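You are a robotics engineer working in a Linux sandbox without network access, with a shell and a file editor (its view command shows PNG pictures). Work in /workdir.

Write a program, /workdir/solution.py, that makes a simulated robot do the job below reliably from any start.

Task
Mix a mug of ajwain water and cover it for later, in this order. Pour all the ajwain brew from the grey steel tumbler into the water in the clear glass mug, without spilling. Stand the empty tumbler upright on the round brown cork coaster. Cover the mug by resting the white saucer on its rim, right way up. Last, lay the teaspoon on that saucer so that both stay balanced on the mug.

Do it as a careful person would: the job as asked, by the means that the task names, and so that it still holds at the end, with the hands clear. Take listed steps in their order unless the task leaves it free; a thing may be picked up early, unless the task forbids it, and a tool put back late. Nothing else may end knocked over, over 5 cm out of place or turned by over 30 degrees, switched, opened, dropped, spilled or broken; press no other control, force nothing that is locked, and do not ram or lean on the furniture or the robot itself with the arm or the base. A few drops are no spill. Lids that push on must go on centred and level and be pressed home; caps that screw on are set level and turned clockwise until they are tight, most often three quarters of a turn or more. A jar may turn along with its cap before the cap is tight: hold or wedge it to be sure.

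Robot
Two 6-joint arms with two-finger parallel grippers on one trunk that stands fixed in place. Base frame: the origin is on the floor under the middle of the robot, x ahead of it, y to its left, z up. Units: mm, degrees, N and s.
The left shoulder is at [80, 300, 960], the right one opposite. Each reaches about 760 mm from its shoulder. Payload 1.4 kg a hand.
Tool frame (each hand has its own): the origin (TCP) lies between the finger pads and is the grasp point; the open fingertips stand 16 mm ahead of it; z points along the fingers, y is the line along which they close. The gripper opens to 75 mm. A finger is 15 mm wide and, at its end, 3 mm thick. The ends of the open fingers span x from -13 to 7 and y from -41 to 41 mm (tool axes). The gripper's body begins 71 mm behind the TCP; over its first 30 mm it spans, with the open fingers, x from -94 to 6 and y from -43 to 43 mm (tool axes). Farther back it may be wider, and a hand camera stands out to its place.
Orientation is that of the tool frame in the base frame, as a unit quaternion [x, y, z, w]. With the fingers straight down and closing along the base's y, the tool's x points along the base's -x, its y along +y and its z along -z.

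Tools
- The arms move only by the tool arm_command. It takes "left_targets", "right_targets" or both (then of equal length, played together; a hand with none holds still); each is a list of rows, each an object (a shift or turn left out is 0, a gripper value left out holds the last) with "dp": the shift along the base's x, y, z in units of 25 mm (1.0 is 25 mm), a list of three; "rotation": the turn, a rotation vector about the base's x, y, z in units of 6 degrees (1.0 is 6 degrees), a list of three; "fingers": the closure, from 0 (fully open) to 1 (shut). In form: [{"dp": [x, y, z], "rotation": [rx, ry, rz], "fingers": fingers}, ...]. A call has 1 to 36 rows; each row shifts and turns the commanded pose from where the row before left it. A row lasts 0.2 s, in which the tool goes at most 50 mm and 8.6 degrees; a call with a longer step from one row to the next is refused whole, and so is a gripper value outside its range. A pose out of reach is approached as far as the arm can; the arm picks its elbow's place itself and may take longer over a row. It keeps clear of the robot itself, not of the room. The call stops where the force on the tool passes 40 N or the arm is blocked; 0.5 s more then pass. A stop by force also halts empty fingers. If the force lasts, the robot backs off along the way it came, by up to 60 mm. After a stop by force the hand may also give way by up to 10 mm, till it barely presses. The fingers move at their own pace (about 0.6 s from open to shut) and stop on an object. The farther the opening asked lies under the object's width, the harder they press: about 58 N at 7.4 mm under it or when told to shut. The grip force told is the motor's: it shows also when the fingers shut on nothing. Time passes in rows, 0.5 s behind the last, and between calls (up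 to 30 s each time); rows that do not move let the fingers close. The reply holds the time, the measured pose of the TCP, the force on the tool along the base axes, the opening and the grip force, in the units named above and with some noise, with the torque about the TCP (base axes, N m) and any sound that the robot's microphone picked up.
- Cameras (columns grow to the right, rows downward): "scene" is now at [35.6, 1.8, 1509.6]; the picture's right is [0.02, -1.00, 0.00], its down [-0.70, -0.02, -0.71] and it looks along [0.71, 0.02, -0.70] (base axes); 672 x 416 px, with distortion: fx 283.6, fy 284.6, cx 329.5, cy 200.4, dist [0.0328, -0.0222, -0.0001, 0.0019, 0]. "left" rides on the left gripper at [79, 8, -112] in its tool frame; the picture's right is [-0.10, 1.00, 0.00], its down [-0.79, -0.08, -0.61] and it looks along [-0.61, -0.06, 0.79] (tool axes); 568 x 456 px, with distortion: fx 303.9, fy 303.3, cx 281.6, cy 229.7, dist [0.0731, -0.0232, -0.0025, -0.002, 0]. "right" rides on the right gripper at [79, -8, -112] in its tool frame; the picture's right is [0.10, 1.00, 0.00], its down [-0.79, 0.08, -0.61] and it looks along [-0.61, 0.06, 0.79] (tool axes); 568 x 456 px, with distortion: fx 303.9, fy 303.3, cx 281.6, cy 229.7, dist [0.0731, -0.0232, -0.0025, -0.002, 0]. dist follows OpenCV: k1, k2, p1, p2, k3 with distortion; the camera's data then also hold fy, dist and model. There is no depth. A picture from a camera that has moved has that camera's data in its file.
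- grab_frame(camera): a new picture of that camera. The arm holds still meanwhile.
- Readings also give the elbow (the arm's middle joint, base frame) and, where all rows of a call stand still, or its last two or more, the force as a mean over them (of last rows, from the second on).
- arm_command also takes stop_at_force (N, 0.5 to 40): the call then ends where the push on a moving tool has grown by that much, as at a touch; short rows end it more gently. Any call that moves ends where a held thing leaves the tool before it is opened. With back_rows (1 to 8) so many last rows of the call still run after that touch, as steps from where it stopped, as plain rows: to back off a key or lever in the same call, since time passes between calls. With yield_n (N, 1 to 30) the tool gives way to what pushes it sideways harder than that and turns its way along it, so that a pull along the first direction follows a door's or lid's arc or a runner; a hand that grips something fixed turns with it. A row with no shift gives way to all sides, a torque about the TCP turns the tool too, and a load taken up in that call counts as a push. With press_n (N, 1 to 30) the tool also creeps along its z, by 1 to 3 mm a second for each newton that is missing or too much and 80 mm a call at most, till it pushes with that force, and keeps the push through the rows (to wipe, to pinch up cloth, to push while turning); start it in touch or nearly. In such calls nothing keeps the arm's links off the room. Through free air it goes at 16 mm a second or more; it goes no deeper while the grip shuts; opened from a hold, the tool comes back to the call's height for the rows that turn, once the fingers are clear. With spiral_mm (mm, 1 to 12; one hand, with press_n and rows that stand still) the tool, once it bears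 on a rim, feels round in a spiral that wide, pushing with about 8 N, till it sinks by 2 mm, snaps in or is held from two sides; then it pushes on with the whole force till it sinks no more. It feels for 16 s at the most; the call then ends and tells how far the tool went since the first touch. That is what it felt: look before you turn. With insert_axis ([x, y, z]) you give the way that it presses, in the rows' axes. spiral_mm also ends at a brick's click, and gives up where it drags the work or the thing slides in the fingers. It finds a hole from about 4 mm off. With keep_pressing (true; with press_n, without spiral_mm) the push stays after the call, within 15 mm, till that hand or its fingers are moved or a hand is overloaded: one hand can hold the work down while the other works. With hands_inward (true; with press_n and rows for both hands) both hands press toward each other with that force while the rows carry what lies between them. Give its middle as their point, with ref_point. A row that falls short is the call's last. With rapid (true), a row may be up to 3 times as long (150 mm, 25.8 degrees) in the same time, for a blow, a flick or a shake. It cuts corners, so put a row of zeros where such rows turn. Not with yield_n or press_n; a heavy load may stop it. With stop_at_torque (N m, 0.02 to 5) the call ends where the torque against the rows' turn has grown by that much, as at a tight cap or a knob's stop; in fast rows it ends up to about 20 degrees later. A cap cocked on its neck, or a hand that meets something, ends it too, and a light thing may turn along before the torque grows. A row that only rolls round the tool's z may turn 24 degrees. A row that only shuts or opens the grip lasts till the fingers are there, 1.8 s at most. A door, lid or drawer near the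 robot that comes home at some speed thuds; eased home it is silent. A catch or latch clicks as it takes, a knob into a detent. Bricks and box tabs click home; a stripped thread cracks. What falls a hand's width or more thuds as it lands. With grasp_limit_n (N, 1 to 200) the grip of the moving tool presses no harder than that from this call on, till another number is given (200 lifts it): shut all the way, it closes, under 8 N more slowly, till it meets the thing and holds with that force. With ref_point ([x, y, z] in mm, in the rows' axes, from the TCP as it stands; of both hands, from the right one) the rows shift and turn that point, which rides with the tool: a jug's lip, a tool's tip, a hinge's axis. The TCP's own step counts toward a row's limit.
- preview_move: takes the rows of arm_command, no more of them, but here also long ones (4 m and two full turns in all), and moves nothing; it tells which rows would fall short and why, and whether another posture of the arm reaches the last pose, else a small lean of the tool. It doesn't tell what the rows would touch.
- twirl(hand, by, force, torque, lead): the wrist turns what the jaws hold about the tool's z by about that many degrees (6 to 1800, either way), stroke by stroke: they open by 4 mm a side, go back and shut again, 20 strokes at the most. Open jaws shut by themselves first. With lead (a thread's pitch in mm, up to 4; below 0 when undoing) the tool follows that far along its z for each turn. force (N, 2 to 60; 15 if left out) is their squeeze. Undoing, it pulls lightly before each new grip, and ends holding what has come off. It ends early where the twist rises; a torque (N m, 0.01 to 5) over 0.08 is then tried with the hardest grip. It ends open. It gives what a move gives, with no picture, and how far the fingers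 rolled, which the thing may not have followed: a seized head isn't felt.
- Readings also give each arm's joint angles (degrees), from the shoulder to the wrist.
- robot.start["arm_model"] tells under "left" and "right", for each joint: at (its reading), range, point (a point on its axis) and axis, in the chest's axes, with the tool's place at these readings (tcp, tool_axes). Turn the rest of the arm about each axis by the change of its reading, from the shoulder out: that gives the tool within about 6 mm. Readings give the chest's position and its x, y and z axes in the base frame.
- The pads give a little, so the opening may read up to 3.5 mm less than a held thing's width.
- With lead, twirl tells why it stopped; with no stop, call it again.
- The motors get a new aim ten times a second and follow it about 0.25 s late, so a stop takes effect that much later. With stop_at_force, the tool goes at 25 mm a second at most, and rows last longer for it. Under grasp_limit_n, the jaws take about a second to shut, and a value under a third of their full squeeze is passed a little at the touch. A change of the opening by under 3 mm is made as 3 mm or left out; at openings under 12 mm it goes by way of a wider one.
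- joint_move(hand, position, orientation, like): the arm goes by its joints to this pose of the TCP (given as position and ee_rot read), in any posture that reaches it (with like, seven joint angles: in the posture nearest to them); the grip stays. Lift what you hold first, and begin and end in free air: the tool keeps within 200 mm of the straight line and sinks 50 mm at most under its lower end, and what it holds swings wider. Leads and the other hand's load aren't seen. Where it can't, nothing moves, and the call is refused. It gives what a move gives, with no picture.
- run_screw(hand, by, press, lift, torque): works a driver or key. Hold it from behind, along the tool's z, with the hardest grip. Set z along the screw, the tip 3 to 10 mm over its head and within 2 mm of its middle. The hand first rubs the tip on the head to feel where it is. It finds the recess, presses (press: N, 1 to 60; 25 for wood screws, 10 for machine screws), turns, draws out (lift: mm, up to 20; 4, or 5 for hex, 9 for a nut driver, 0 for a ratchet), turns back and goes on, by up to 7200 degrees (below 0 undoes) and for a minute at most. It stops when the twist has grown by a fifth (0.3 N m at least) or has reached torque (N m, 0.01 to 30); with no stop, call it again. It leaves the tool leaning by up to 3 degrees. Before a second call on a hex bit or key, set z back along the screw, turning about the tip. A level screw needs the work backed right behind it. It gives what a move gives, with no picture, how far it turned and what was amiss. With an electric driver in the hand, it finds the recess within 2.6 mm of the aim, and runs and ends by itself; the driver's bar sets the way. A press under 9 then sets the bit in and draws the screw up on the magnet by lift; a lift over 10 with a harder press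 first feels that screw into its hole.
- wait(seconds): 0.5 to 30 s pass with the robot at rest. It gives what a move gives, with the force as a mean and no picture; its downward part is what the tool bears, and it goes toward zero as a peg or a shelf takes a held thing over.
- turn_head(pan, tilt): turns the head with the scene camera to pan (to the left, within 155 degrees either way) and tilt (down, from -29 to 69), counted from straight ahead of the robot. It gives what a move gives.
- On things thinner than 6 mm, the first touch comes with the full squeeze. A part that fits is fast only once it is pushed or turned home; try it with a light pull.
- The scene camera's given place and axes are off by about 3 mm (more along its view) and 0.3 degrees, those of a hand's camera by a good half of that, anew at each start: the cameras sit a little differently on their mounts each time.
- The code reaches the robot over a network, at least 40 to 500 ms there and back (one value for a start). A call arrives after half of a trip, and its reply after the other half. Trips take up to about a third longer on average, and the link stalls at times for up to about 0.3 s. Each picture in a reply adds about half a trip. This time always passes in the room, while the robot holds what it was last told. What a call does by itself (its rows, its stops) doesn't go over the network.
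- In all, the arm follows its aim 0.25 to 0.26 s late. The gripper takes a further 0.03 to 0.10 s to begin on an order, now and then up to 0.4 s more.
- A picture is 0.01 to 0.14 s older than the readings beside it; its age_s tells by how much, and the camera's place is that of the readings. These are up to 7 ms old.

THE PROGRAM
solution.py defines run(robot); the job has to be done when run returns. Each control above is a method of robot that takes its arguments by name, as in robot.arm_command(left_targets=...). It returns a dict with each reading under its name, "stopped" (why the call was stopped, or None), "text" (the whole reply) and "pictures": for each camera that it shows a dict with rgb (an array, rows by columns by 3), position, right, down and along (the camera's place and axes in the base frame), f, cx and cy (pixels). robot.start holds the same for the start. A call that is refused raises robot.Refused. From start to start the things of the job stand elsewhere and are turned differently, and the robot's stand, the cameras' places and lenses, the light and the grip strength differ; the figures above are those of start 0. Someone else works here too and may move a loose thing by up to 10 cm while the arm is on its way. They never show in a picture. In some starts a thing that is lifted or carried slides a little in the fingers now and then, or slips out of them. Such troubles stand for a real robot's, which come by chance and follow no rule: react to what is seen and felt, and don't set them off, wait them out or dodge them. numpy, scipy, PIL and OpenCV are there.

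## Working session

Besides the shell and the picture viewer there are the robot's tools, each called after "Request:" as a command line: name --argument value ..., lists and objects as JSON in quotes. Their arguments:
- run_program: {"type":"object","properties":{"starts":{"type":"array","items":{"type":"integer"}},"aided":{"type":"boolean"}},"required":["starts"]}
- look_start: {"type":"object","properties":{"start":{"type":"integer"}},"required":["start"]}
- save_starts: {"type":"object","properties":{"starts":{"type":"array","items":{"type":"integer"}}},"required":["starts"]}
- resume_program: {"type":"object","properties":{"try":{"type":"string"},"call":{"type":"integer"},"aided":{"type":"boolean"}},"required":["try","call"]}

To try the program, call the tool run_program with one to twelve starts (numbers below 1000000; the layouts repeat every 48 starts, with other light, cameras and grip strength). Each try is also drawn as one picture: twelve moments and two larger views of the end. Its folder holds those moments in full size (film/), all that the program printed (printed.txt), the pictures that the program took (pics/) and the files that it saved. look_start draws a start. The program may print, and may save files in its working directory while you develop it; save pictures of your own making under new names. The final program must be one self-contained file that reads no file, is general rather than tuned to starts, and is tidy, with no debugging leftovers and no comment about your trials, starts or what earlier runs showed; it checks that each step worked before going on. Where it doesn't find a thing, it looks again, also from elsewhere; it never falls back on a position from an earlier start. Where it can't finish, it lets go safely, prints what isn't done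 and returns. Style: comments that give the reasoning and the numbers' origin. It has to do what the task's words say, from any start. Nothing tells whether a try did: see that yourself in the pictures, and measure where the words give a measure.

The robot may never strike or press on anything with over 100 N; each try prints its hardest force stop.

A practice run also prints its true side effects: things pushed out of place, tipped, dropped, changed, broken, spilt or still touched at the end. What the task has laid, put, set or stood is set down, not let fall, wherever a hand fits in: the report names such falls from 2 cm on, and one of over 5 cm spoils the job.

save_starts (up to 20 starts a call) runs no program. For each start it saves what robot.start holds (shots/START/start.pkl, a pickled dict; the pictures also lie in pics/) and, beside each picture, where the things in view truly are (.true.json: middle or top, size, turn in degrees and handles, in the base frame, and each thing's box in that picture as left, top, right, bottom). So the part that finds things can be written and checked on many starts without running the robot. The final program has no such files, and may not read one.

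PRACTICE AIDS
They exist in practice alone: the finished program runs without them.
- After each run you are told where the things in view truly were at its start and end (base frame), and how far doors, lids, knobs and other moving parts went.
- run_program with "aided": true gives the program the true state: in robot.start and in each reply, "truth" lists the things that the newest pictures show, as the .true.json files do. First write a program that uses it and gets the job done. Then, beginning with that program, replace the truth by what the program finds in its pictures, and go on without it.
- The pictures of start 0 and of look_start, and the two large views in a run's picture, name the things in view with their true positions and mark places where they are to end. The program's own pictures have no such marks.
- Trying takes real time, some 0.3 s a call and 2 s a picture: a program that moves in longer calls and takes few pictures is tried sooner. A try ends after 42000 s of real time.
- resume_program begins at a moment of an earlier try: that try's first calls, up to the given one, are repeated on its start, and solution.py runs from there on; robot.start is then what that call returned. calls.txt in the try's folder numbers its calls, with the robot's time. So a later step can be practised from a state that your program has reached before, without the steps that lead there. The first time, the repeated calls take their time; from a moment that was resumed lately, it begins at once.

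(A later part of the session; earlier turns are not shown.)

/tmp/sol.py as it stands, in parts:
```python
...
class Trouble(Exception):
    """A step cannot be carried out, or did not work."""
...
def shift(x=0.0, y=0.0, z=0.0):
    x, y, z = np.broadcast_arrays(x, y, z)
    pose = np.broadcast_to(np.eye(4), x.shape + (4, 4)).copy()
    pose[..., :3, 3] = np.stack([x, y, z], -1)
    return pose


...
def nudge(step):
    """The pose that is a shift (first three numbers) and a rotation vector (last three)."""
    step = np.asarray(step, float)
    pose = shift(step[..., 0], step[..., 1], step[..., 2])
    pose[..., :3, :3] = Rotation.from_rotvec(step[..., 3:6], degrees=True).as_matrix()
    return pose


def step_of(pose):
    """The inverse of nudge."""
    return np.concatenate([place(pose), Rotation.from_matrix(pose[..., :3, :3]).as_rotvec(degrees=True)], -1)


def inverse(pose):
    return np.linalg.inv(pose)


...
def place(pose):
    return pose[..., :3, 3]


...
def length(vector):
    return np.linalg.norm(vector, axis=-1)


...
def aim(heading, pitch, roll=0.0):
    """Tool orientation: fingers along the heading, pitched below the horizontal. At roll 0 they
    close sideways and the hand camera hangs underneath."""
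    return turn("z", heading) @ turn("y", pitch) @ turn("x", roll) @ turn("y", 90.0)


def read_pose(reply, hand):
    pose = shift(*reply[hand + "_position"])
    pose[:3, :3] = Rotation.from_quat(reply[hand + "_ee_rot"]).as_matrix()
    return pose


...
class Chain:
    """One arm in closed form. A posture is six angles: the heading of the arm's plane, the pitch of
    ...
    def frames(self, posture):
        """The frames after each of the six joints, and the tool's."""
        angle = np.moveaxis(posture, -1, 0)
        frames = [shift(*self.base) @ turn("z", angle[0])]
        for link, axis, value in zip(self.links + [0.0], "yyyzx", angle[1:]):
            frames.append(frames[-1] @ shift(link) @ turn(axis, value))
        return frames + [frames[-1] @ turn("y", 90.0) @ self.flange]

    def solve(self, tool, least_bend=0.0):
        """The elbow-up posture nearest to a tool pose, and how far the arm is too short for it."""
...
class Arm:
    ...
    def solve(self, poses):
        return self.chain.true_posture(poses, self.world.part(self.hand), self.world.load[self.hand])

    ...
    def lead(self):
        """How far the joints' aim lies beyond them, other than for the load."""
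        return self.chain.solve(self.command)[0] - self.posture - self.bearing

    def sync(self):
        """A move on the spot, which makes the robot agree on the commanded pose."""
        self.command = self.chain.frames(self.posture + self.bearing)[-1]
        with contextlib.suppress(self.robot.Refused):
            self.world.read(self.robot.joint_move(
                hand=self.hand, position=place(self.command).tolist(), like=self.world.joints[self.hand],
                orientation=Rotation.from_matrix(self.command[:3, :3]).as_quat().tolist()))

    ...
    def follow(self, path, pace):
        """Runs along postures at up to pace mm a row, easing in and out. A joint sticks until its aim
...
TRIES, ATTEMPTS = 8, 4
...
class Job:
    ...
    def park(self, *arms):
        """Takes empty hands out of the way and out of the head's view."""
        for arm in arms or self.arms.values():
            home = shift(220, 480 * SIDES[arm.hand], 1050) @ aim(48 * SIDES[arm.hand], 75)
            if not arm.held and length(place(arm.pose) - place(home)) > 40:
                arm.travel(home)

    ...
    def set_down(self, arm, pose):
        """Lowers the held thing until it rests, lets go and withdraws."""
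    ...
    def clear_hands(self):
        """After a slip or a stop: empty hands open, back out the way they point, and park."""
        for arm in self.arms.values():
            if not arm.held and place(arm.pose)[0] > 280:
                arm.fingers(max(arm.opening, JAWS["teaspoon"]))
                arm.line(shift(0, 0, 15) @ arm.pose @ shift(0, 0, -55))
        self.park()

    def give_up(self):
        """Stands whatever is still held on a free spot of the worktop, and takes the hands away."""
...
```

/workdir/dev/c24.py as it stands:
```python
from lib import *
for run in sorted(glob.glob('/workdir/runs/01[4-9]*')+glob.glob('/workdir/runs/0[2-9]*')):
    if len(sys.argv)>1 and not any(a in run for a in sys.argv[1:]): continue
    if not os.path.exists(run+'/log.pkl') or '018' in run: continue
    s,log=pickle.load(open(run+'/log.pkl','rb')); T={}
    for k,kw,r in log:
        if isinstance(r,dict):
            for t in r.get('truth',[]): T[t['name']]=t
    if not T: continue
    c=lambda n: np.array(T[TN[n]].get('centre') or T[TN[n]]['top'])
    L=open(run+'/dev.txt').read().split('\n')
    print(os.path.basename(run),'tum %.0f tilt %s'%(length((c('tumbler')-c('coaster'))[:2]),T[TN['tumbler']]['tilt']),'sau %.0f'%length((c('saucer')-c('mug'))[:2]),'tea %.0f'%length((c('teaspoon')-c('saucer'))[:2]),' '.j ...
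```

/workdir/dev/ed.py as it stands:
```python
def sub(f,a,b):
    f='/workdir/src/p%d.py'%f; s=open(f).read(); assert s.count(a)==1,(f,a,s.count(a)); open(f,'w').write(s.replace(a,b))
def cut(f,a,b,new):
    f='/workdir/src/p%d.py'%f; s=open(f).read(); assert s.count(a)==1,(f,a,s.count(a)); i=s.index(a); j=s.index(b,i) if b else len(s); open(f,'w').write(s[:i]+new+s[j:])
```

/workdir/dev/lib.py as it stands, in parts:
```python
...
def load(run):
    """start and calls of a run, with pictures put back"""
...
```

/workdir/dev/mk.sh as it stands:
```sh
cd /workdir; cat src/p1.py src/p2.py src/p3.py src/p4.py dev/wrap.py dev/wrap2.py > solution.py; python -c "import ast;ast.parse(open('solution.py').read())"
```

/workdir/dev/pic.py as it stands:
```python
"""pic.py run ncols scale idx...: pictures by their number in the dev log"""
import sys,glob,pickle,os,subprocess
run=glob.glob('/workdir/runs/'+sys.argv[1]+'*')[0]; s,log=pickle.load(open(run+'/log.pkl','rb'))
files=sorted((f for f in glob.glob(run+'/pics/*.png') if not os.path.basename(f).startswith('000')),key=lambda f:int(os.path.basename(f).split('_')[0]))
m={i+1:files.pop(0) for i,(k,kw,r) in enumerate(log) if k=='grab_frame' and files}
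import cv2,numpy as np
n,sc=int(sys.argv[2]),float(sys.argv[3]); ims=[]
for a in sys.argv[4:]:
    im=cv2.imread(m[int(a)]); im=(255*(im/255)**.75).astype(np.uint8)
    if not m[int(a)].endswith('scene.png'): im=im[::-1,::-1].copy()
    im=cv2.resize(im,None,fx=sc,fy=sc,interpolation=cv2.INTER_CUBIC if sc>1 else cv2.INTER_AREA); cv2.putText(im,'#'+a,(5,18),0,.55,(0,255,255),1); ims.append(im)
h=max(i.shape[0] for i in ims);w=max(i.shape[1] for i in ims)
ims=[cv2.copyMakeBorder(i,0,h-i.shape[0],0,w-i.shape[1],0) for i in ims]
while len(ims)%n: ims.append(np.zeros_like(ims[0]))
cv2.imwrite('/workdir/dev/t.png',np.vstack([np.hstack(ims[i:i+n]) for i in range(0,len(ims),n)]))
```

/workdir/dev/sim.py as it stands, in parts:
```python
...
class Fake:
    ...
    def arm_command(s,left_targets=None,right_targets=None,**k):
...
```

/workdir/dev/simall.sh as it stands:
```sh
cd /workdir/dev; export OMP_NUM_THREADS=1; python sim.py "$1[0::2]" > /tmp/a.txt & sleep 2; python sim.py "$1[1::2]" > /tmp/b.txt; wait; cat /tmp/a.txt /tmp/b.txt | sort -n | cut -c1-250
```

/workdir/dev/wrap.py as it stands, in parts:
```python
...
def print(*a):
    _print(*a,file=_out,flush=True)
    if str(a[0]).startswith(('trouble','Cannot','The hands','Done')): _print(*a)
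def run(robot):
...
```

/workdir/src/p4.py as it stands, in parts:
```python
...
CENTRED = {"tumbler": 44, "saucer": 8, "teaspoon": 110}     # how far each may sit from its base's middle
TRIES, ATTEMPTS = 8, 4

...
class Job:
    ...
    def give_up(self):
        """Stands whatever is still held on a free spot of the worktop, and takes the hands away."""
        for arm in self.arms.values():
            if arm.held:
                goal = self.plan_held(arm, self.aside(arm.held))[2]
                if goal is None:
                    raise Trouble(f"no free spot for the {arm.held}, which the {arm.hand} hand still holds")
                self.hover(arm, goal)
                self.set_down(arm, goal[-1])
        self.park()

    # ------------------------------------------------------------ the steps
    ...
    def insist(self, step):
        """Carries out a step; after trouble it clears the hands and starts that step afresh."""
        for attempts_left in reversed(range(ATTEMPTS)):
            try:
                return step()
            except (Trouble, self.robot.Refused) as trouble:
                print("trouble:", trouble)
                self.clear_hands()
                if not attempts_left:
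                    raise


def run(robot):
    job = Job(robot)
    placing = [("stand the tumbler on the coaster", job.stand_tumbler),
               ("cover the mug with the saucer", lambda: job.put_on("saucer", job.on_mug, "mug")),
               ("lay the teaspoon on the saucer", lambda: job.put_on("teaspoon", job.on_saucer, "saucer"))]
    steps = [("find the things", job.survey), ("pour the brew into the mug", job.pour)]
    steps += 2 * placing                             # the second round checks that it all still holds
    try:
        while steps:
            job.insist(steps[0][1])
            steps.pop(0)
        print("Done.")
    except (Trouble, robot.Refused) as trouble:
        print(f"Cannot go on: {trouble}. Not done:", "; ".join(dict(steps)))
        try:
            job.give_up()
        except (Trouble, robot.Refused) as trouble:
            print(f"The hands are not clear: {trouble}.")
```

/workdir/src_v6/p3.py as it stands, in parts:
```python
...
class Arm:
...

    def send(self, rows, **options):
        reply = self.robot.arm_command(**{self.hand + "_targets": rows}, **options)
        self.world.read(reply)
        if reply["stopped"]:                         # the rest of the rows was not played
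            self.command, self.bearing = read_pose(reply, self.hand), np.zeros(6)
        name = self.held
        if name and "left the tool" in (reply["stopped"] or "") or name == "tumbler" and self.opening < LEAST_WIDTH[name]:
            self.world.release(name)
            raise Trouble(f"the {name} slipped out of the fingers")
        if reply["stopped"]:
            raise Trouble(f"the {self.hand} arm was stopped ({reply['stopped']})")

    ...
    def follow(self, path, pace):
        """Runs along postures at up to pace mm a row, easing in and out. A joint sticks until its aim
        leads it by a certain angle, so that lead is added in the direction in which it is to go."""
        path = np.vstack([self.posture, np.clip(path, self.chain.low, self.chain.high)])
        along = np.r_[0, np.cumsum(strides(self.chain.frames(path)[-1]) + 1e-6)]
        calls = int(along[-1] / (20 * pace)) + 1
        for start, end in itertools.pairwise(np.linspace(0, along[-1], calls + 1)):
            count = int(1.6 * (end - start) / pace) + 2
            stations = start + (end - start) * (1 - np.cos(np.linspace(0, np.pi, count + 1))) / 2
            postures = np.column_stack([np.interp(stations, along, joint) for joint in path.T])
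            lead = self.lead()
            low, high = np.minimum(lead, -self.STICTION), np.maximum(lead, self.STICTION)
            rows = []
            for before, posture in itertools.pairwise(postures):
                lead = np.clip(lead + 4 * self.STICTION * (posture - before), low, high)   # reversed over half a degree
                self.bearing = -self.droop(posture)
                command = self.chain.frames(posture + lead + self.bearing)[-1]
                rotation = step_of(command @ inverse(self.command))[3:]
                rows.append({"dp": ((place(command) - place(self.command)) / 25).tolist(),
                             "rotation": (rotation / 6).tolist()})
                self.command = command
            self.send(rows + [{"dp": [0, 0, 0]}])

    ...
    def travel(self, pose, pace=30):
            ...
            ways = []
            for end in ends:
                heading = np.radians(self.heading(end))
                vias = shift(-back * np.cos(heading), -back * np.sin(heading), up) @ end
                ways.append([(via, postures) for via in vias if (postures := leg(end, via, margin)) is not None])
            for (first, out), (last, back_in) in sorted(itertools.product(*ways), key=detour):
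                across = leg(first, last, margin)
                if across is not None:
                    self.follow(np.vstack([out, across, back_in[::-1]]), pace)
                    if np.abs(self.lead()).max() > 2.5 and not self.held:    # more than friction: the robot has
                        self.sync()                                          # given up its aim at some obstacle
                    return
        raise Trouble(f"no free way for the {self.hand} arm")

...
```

View /workdir/runs/022_start5/film.png

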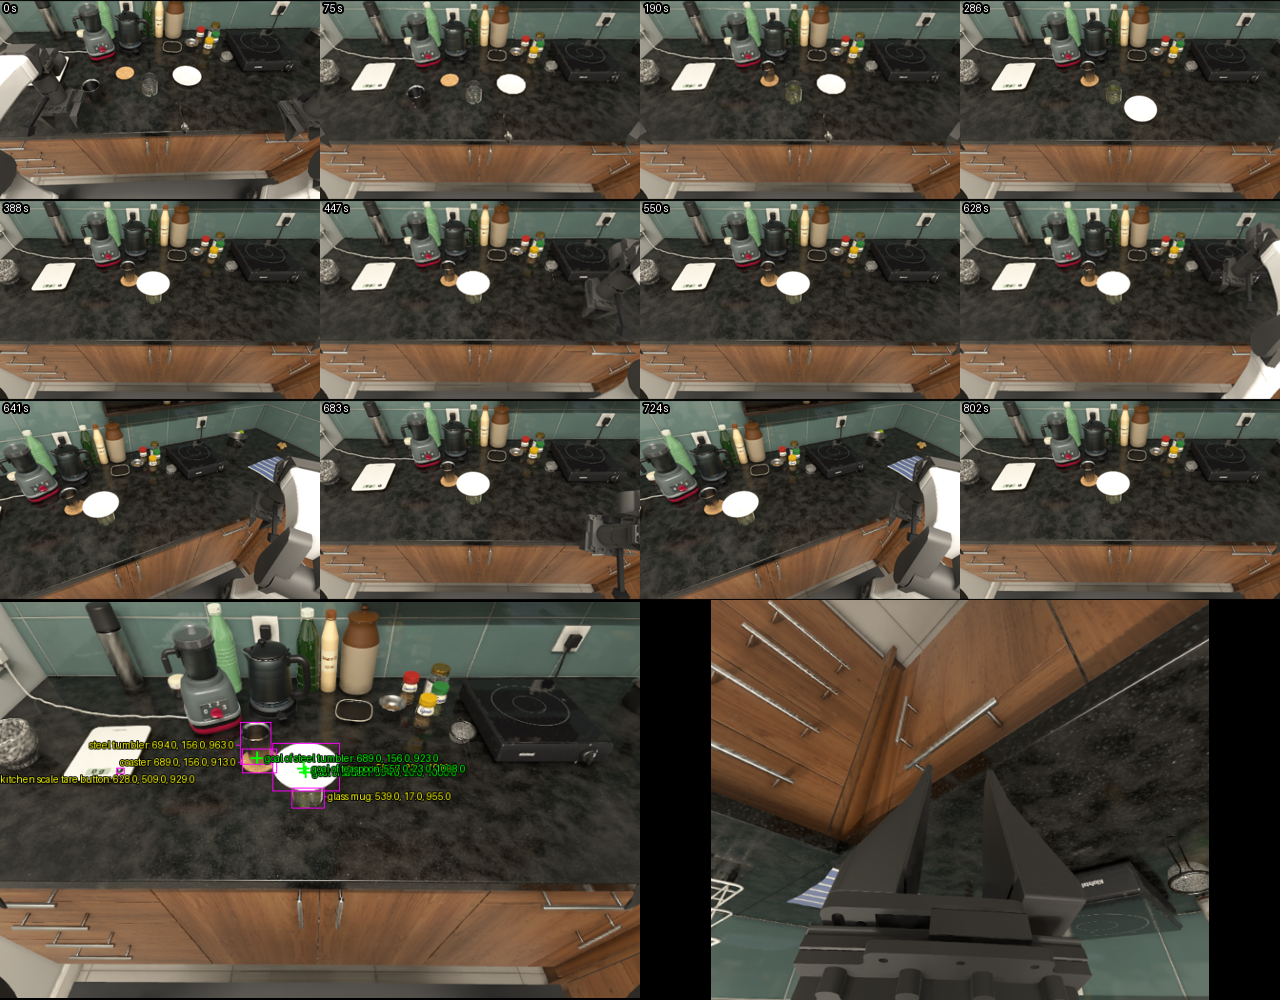

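```bash
cd /workdir/dev; cat > c30.py <<'E'
from lib import *
n=0
for run in sorted(glob.glob('/workdir/runs/0*')):
    if not os.path.exists(run+'/log.pkl'): continue
    try: s,log=pickle.load(open(run+'/log.pkl','rb'))
    except Exception: continue
    t0=None
    for i,(k,kw,r) in enumerate(log):
        if not isinstance(r,dict): continue
        h='left' if 'left_targets' in kw or kw.get('hand')=='left' else 'right'
        if 'grasp_limit_n' in kw: t0=r['clock']; w=r[h+'_grip_width']; z0=r[h+'_position'][2]; f=r[h+'_grip_force']
        if r.get('stopped') and 'left the tool' in r['stopped']:
            print(os.path.basename(run),i+1,h,'w %.1f f %.0f'%(w,f),'after %.1f s'%(r['clock']-t0),'up %.0f'%(r[h+'_position'][2]-z0),r['stopped'][:22])
E
python c30.py; python c24.py 021 022
```

```text
021_start1 tum 8 tilt 0 sau 1 tea 12 tumr0 saur0 teal21 t=386
021_start2 tum 2 tilt 0 sau 2 tea 8 tuml0 saur0 teal12 t=321
021_start3 tum 1 tilt 0 sau 4 tea 34 tuml0 saul1 saul1 tear6 tear6 t=454
021_start30 tum 5 tilt 0 sau 1 tea 2 tuml0 tuml3 tuml3 saur0 tear21 t=535
021_start34 tum 14 tilt 0 sau 1 tea 22 tuml0 tuml1 tuml1 saur0 tear12 t=526
021_start40 tum 9 tilt 0 sau 1 tea 3 tumr0 tuml2 saur0 tear21 t=490
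022_start10 tum 3 tilt 0 sau 0 tea 12 tuml0 saur1 tear15 t=311
022_start11 tum 6 tilt 0 sau 203 tea 277 tuml0 t=240
022_start18 tum 3 tilt 0 sau 1 tea 7 tuml0 saur1 tear21 t=332
022_start32 tum 4 tilt 0 sau 1 tea 1 tuml0 saur0 tear21 t=367
022_start37 tum 7 tilt 0 sau 0 tea 1 tumr0 tuml0 saur1 tear15 t=442
022_start45 tum 5 tilt 0 sau 0 tea 5 tuml0 saur0 teal21 t=382
022_start5 tum 5 tilt 0 sau 4 tea 738 tuml0 saur0 saul0 saul0 saul1 tear22 t=801
022_start6 tum 11 tilt 0 sau 4 tea 3 tumr0 saur1 saur1 tear15 t=487
022_start7 tum 7 tilt 0 sau 1 tea 16 tumr0 saur0 tear6 t=296
022_start9 tum 7 tilt 0 sau 1 tea 7 tuml0 saur0 saur0 tear12 t=366Traceback (most recent call last):
  File "/workdir/dev/c30.py", line 8, in <module>
    for i,(k,kw,r) in enumerate(log):
          ^^^^^^^^
ValueError: too many values to unpack (expected 3)
```

```bash
cd /workdir/dev; sed -i "s#runs/0\*#runs/0[12]*#; s#    t0=None#    t0=None\n    if len(log[0])!=3: continue#" c30.py; python c30.py; grep -n "dropped\|fell\|fall" ../runs/022_start5/*.txt | head; ls ../runs/022_start5; sed -n 100,112p ../runs/022_start5/calls.txt
```

```text
013_start3 133 right w 7.3 f 41 after 9.5 s up 102 stopped in row 12 (rig
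014_start3 101 left w 1.4 f 50 after 8.8 s up 148 stopped in row 16 (lef
016_start34 143 right w 0.8 f 61 after 8.3 s up 134 stopped in row 15 (rig
016_start40 55 right w 67.3 f 17 after 13.0 s up 52 stopped in row 7 (righ
017_start24 106 right w 64.9 f 16 after 73.5 s up 9 stopped in row 7 (righ
017_start30 56 left w 66.8 f 14 after 32.1 s up 98 stopped in row 14 (lef
017_start40 95 left w 67.7 f 15 after 3.0 s up 41 stopped in row 9 (left
021_start3 107 left w 1.6 f 50 after 8.7 s up 146 stopped in row 14 (lef
022_start5 104 right w 1.5 f 58 after 7.3 s up 149 stopped in row 16 (rig
022_start5 131 left w 1.8 f 58 after 5.9 s up 131 stopped in row 9 (left
022_start5 155 left w 1.5 f 58 after 6.5 s up 137 stopped in row 9 (left
calls.txt
dev.txt
film
film.png
log.pkl
pics
printed.txt
snap.pkl
solution.py
100 213.6 s grab_frame
101 216.1 s arm_command
102 216.1 s grab_frame
103 216.2 s grab_frame
104 220.9 s arm_command
105 222.0 s arm_command
106 225.6 s arm_command
107 225.7 s grab_frame
108 232.1 s arm_command
109 232.2 s grab_frame
110 235.4 s arm_command
111 240.1 s arm_command
112 244.7 s arm_command
```

```bash
cd /workdir/dev; cat > c31.py <<'E'
from lib import *
run,h,a,b=sys.argv[1],sys.argv[2],int(sys.argv[3]),int(sys.argv[4])
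s,log=pickle.load(open('/workdir/runs/'+run+'/log.pkl','rb'))
ch=Chain(s['arm_model'][h],np.array(s['chest position'])); C=read_pose(s,h)
for i,(k,kw,r) in enumerate(log[:b]):
    if not isinstance(r,dict): continue
    if k=='joint_move' and kw['hand']==h:
        C=shift(*kw['position']); C[:3,:3]=Rotation.from_quat(kw['orientation']).as_matrix()
    elif h+'_targets' in kw:
        for x in kw[h+'_targets']:
            p=place(C)+25*np.array(x.get('dp',[0,0,0])); C=nudge(np.r_[0,0,0,6*np.array(x.get('rotation',[0,0,0]))])@C; C[:3,3]=p
        if r['stopped']: C=read_pose(r,h)
    else: continue
    if i+1>=a:
        q=ch.solve(read_pose(r,h))[0]; print(i+1,k,'q',q.round(1),'lead',(ch.solve(C)[0]-q).round(1),'F',r[h+'_wrist_force'],r[h+'_grip_width'])
print(ch.low,ch.high)
E
python c31.py 022_start11 left 78 97; python pic.py 022_start11 3 0.8 89 91 94 96 2>&1 | tail -3
```

```text
79 arm_command q [-28.3 -86.3  98.8  12.1  13.3  -6. ] lead [ 0.3  0.4 -0.9 -0.4 -0.2  0.2] F [-3.8, 1.7, -2.6] 66.2
80 arm_command q [-13.9 -54.2  61.   16.9   2.9  -0.3] lead [ 0.1  0.8 -1.3 -0.  -0.2  0.4] F [-6.5, 2.0, -2.5] 66.2
84 arm_command q [-14.  -54.   63.7  14.1   2.9   0.1] lead [ 0.  -0.1  0.  -1.5 -0.   0.4] F [0.8, -1.3, 0.4] 66.2
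86 arm_command q [-13.9 -39.5  41.5  20.5   2.9   0.1] lead [ 0.1  0.8 -1.4  0.   0.1  0.3] F [-7.7, 1.7, -1.1] 66.2
88 arm_command q [-14.  -39.2  41.1  20.6   2.8   0.2] lead [ 0.   1.  -1.4  0.2  0.2  0.2] F [-2.1, -0.7, 0.7] 66.2
90 arm_command q [-14.  -38.5  43.3  16.9   3.1   0.1] lead [0.1 0.7 0.2 0.2 0.2 0.1] F [2.1, -0.9, 2.5] 62.2
92 arm_command q [-14.  -38.5  43.7  16.    3.    0. ] lead [0.1 1.1 0.  2.1 0.2 0.2] F [-6.4, 1.7, -0.5] 62.2
93 arm_command q [-14.  -38.5  43.6  16.    3.    0. ] lead [0.1 1.1 0.2 2.1 0.2 0.2] F [0.5, -0.5, 1.3] 75.0
95 arm_command q [-14.2 -53.8  64.4   8.1   3.    0.1] lead [-0.3  0.4 -4.9  6.8  0.6 -0.2] F [5.8, -1.2, 0.4] 75.0
[-173.   -177.99   16.    -74.24  -88.   -118.  ] [148.    28.01 161.23 101.76  88.   118.  ]
```

```bash
cd /workdir/dev; PYTHONPATH=. python - <<'E'
from ed import *
cut(3,"                command = self.chain.frames(posture + lead + self.bearing)[-1]\n","            self.send(rows + ",
'''                step = step_of(inverse(self.command) @ self.chain.frames(posture + lead + self.bearing)[-1])
                step /= max(1, length(step[:3]) / 48, length(step[3:]) / 8.4)    # a row's limits; the next catches up
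                dp, rotation = step.reshape(2, 3) @ self.command[:3, :3].T
                rows.append({"dp": (dp / 25).tolist(), "rotation": (rotation / 6).tolist()})
                self.command = self.command @ nudge(step)
''')
sub(3,'''        reply = self.robot.arm_command(**{self.hand + "_targets": rows}, **options)
''','''        try:
            reply = self.robot.arm_command(**{self.hand + "_targets": rows}, **options)
        except self.robot.Refused as refusal:
            self.sync()
            raise Trouble(f"the {self.hand} arm refused a move ({refusal})") from None
''')
sub(3,'''                    self.follow(np.vstack([out, across, back_in[::-1]]), pace)
                    if np.abs(self.lead()).max() > 2.5 and not self.held:    # more than friction: the robot has
                        self.sync()                                          # given up its aim at some obstacle
                    return
''','''                    self.check_aim()
                    self.follow(np.vstack([out, across, back_in[::-1]]), pace)
                    return self.check_aim()
''')
sub(3,'''    def send(self, rows, **options):
''','''    def check_aim(self):
        """In free air, a lead beyond what friction explains means that the robot holds another aim."""
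        if not self.held and np.abs(self.lead()).max() > 2.5:
            self.sync()

    def send(self, rows, **options):
''')
cut(4,"        for attempts_left in reversed(range(ATTEMPTS)):","\n\ndef run",
'''        for attempt in range(ATTEMPTS):
            try:
                if attempt:
                    self.clear_hands()
                return step()
            except Trouble as trouble:
                print(f"Trouble: {trouble}.")
        raise Trouble(f"{ATTEMPTS} attempts have failed")
''')
sub(4,"TRIES, ATTEMPTS = 8, 4","TRIES, ATTEMPTS = 8, 7")
sub(4,'''takes the hands away."""
        for arm in self.arms.values():
''','''takes the hands away."""
        self.clear_hands()
        for arm in self.arms.values():
''')
sub(4,'''    except (Trouble, robot.Refused) as trouble:
        print(f"Cannot go on: {trouble}. Not done:", "; ".join(dict(steps)))
        try:
            job.give_up()
        except (Trouble, robot.Refused) as trouble:
''','''    except (Trouble, robot.Refused) as trouble:
        print(f"Cannot go on: {trouble}. Not done, or not checked at the end:", "; ".join(dict(steps)))
        try:
            job.give_up()
        except (Trouble, robot.Refused) as trouble:
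''')
E
sed -i "s/startswith(('trouble',/startswith(('Trouble',/" wrap.py; grep -n "trouble" sim.py simall.sh; for s in 6 9 37; do echo == $s; grep -E "PICK|SET|rouble|MOVED|LOST|stopped|jaws0" ../runs/022_start$s/dev.txt | cut -c1-150 ; done
```

```text
== 6
PICK tumbler right 0
 156 #56 jaws0   r  w 61.9 | est [616.4 -80.1 956.6] 0 | true [617 -77 957] tilt 1 yaw 99.0
 163 #62 jaws0   r  w 61.9 | est [616.4 -80.1 956.6] 0 | true [619 -78 959] tilt 6 yaw 107.0
SET tumbler [744.  -50.7 928.9] lean 2 pitch 21
PICK saucer right 1
     #115 scene sau- find-sau? coa+ tum+ mug+0.73 tea+ MOVED saucer [-15. -66.   0.]
PICK saucer right 1
 375 #140 jaws0   r  w 1.1 | est [ 667.9 -455.9  920. ] 0 | true [ 670 -453  921] tilt 2 yaw 17.0
SET saucer [ 685.9 -195.1  998.7] lean 0 pitch 22
PICK teaspoon right 15
 447 #180 jaws0   r  w 5.0 | est [ 423.6 -275.8  917. ] 0 yaw -104 | true [ 428 -265  918] tilt 13 yaw -103.0
SET teaspoon [ 683.9 -190.7 1020.6] lean 4 pitch 35
== 9
PICK tumbler left 0
 127 #48 jaws0   l  w 66.2 | est [486.  120.3 956.8] 0 | true [489 123 957] tilt 2 yaw 11.0
SET tumbler [715.4 261.  916. ] lean 0 pitch 27
PICK saucer right 0
     #100 scene sau- find-sau=[49.4 61.9] coa+ tum+ mug+ tea+ MOVED saucer [49. 62.  0.]
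PICK saucer right 0
 277 #117 jaws0   r  w 0.7 | est [ 753.1 -186.3  919.8] 0 | true [ 755 -181  922] tilt 3 yaw -30.0
SET saucer [618.8 -67.5 998.8] lean 0 pitch 20
PICK teaspoon right 12
 332 #154 jaws0   r  w 5.0 | est [ 503.7 -111.7  917. ] 0 yaw 67 | true [ 502 -109  918] tilt 1 yaw 68.0
SET teaspoon [ 618.9  -66.4 1020.7] lean 0 pitch 39
== 37
PICK tumbler right 0
 124 #47 jaws0   r  w 67.6 | est [408.9 161.  956.6] 0 | true [405 160 957] tilt 1 yaw 81.0
SET tumbler [500.  90. 910.] lean 0 pitch 30
PICK tumbler left 0
 263 #100 jaws0   l  w 68.7 | est [501.4  92.1 956.5] 0 | true [499  89 957] tilt 1 yaw 43.0
SET tumbler [728.2  44.2 925.3] lean 8 pitch 21
PICK saucer right 1
 347 #140 jaws0   r  w 1.4 | est [ 659.6 -214.5  920.4] 0 | true [ 655 -217  922] tilt 3 yaw 154.0
SET saucer [604.1 -40.7 999. ] lean 0 pitch 21
PICK teaspoon right 15
 410 #184 jaws0   r  w 5.5 | est [415.1 -59.1 917. ] 0 yaw 153 | true [414 -60 918] tilt 4 yaw 153.0
SET teaspoon [ 600.5  -39.4 1019.7] lean 4 pitch 35
```

```bash
cd /workdir/dev; PYTHONPATH=. python - <<'E'
from ed import *
sub(4,'''takes the hands away."""
        self.clear_hands()
''','''takes the hands away."""
''')
sub(4,'''                self.set_down(arm, goal[-1])
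        self.park()
''','''                self.set_down(arm, goal[-1])
        self.clear_hands()
''')
E
sh mk.sh; cp ../src/* ../src_v6/; timeout 500 sh simall.sh "[11,12]" 2>&1 | tail -12 | cut -c1-200
```

```text
11 11s 227 18 tum:L0 15 2 [off 0 lean 0 sl 17 gap 69] 2 sau:R1 1 17 tea:L12 15 [off 0 lean 0 sl 14 gap 100] Done. 
12 24s 211 22 tum:L0 15 7 [off 0 lean 0 sl 35 gap 51] 2 sau:R1 1 10 tea:R15 7 [off 0 lean 4 sl 32 gap 39] Done. 
```

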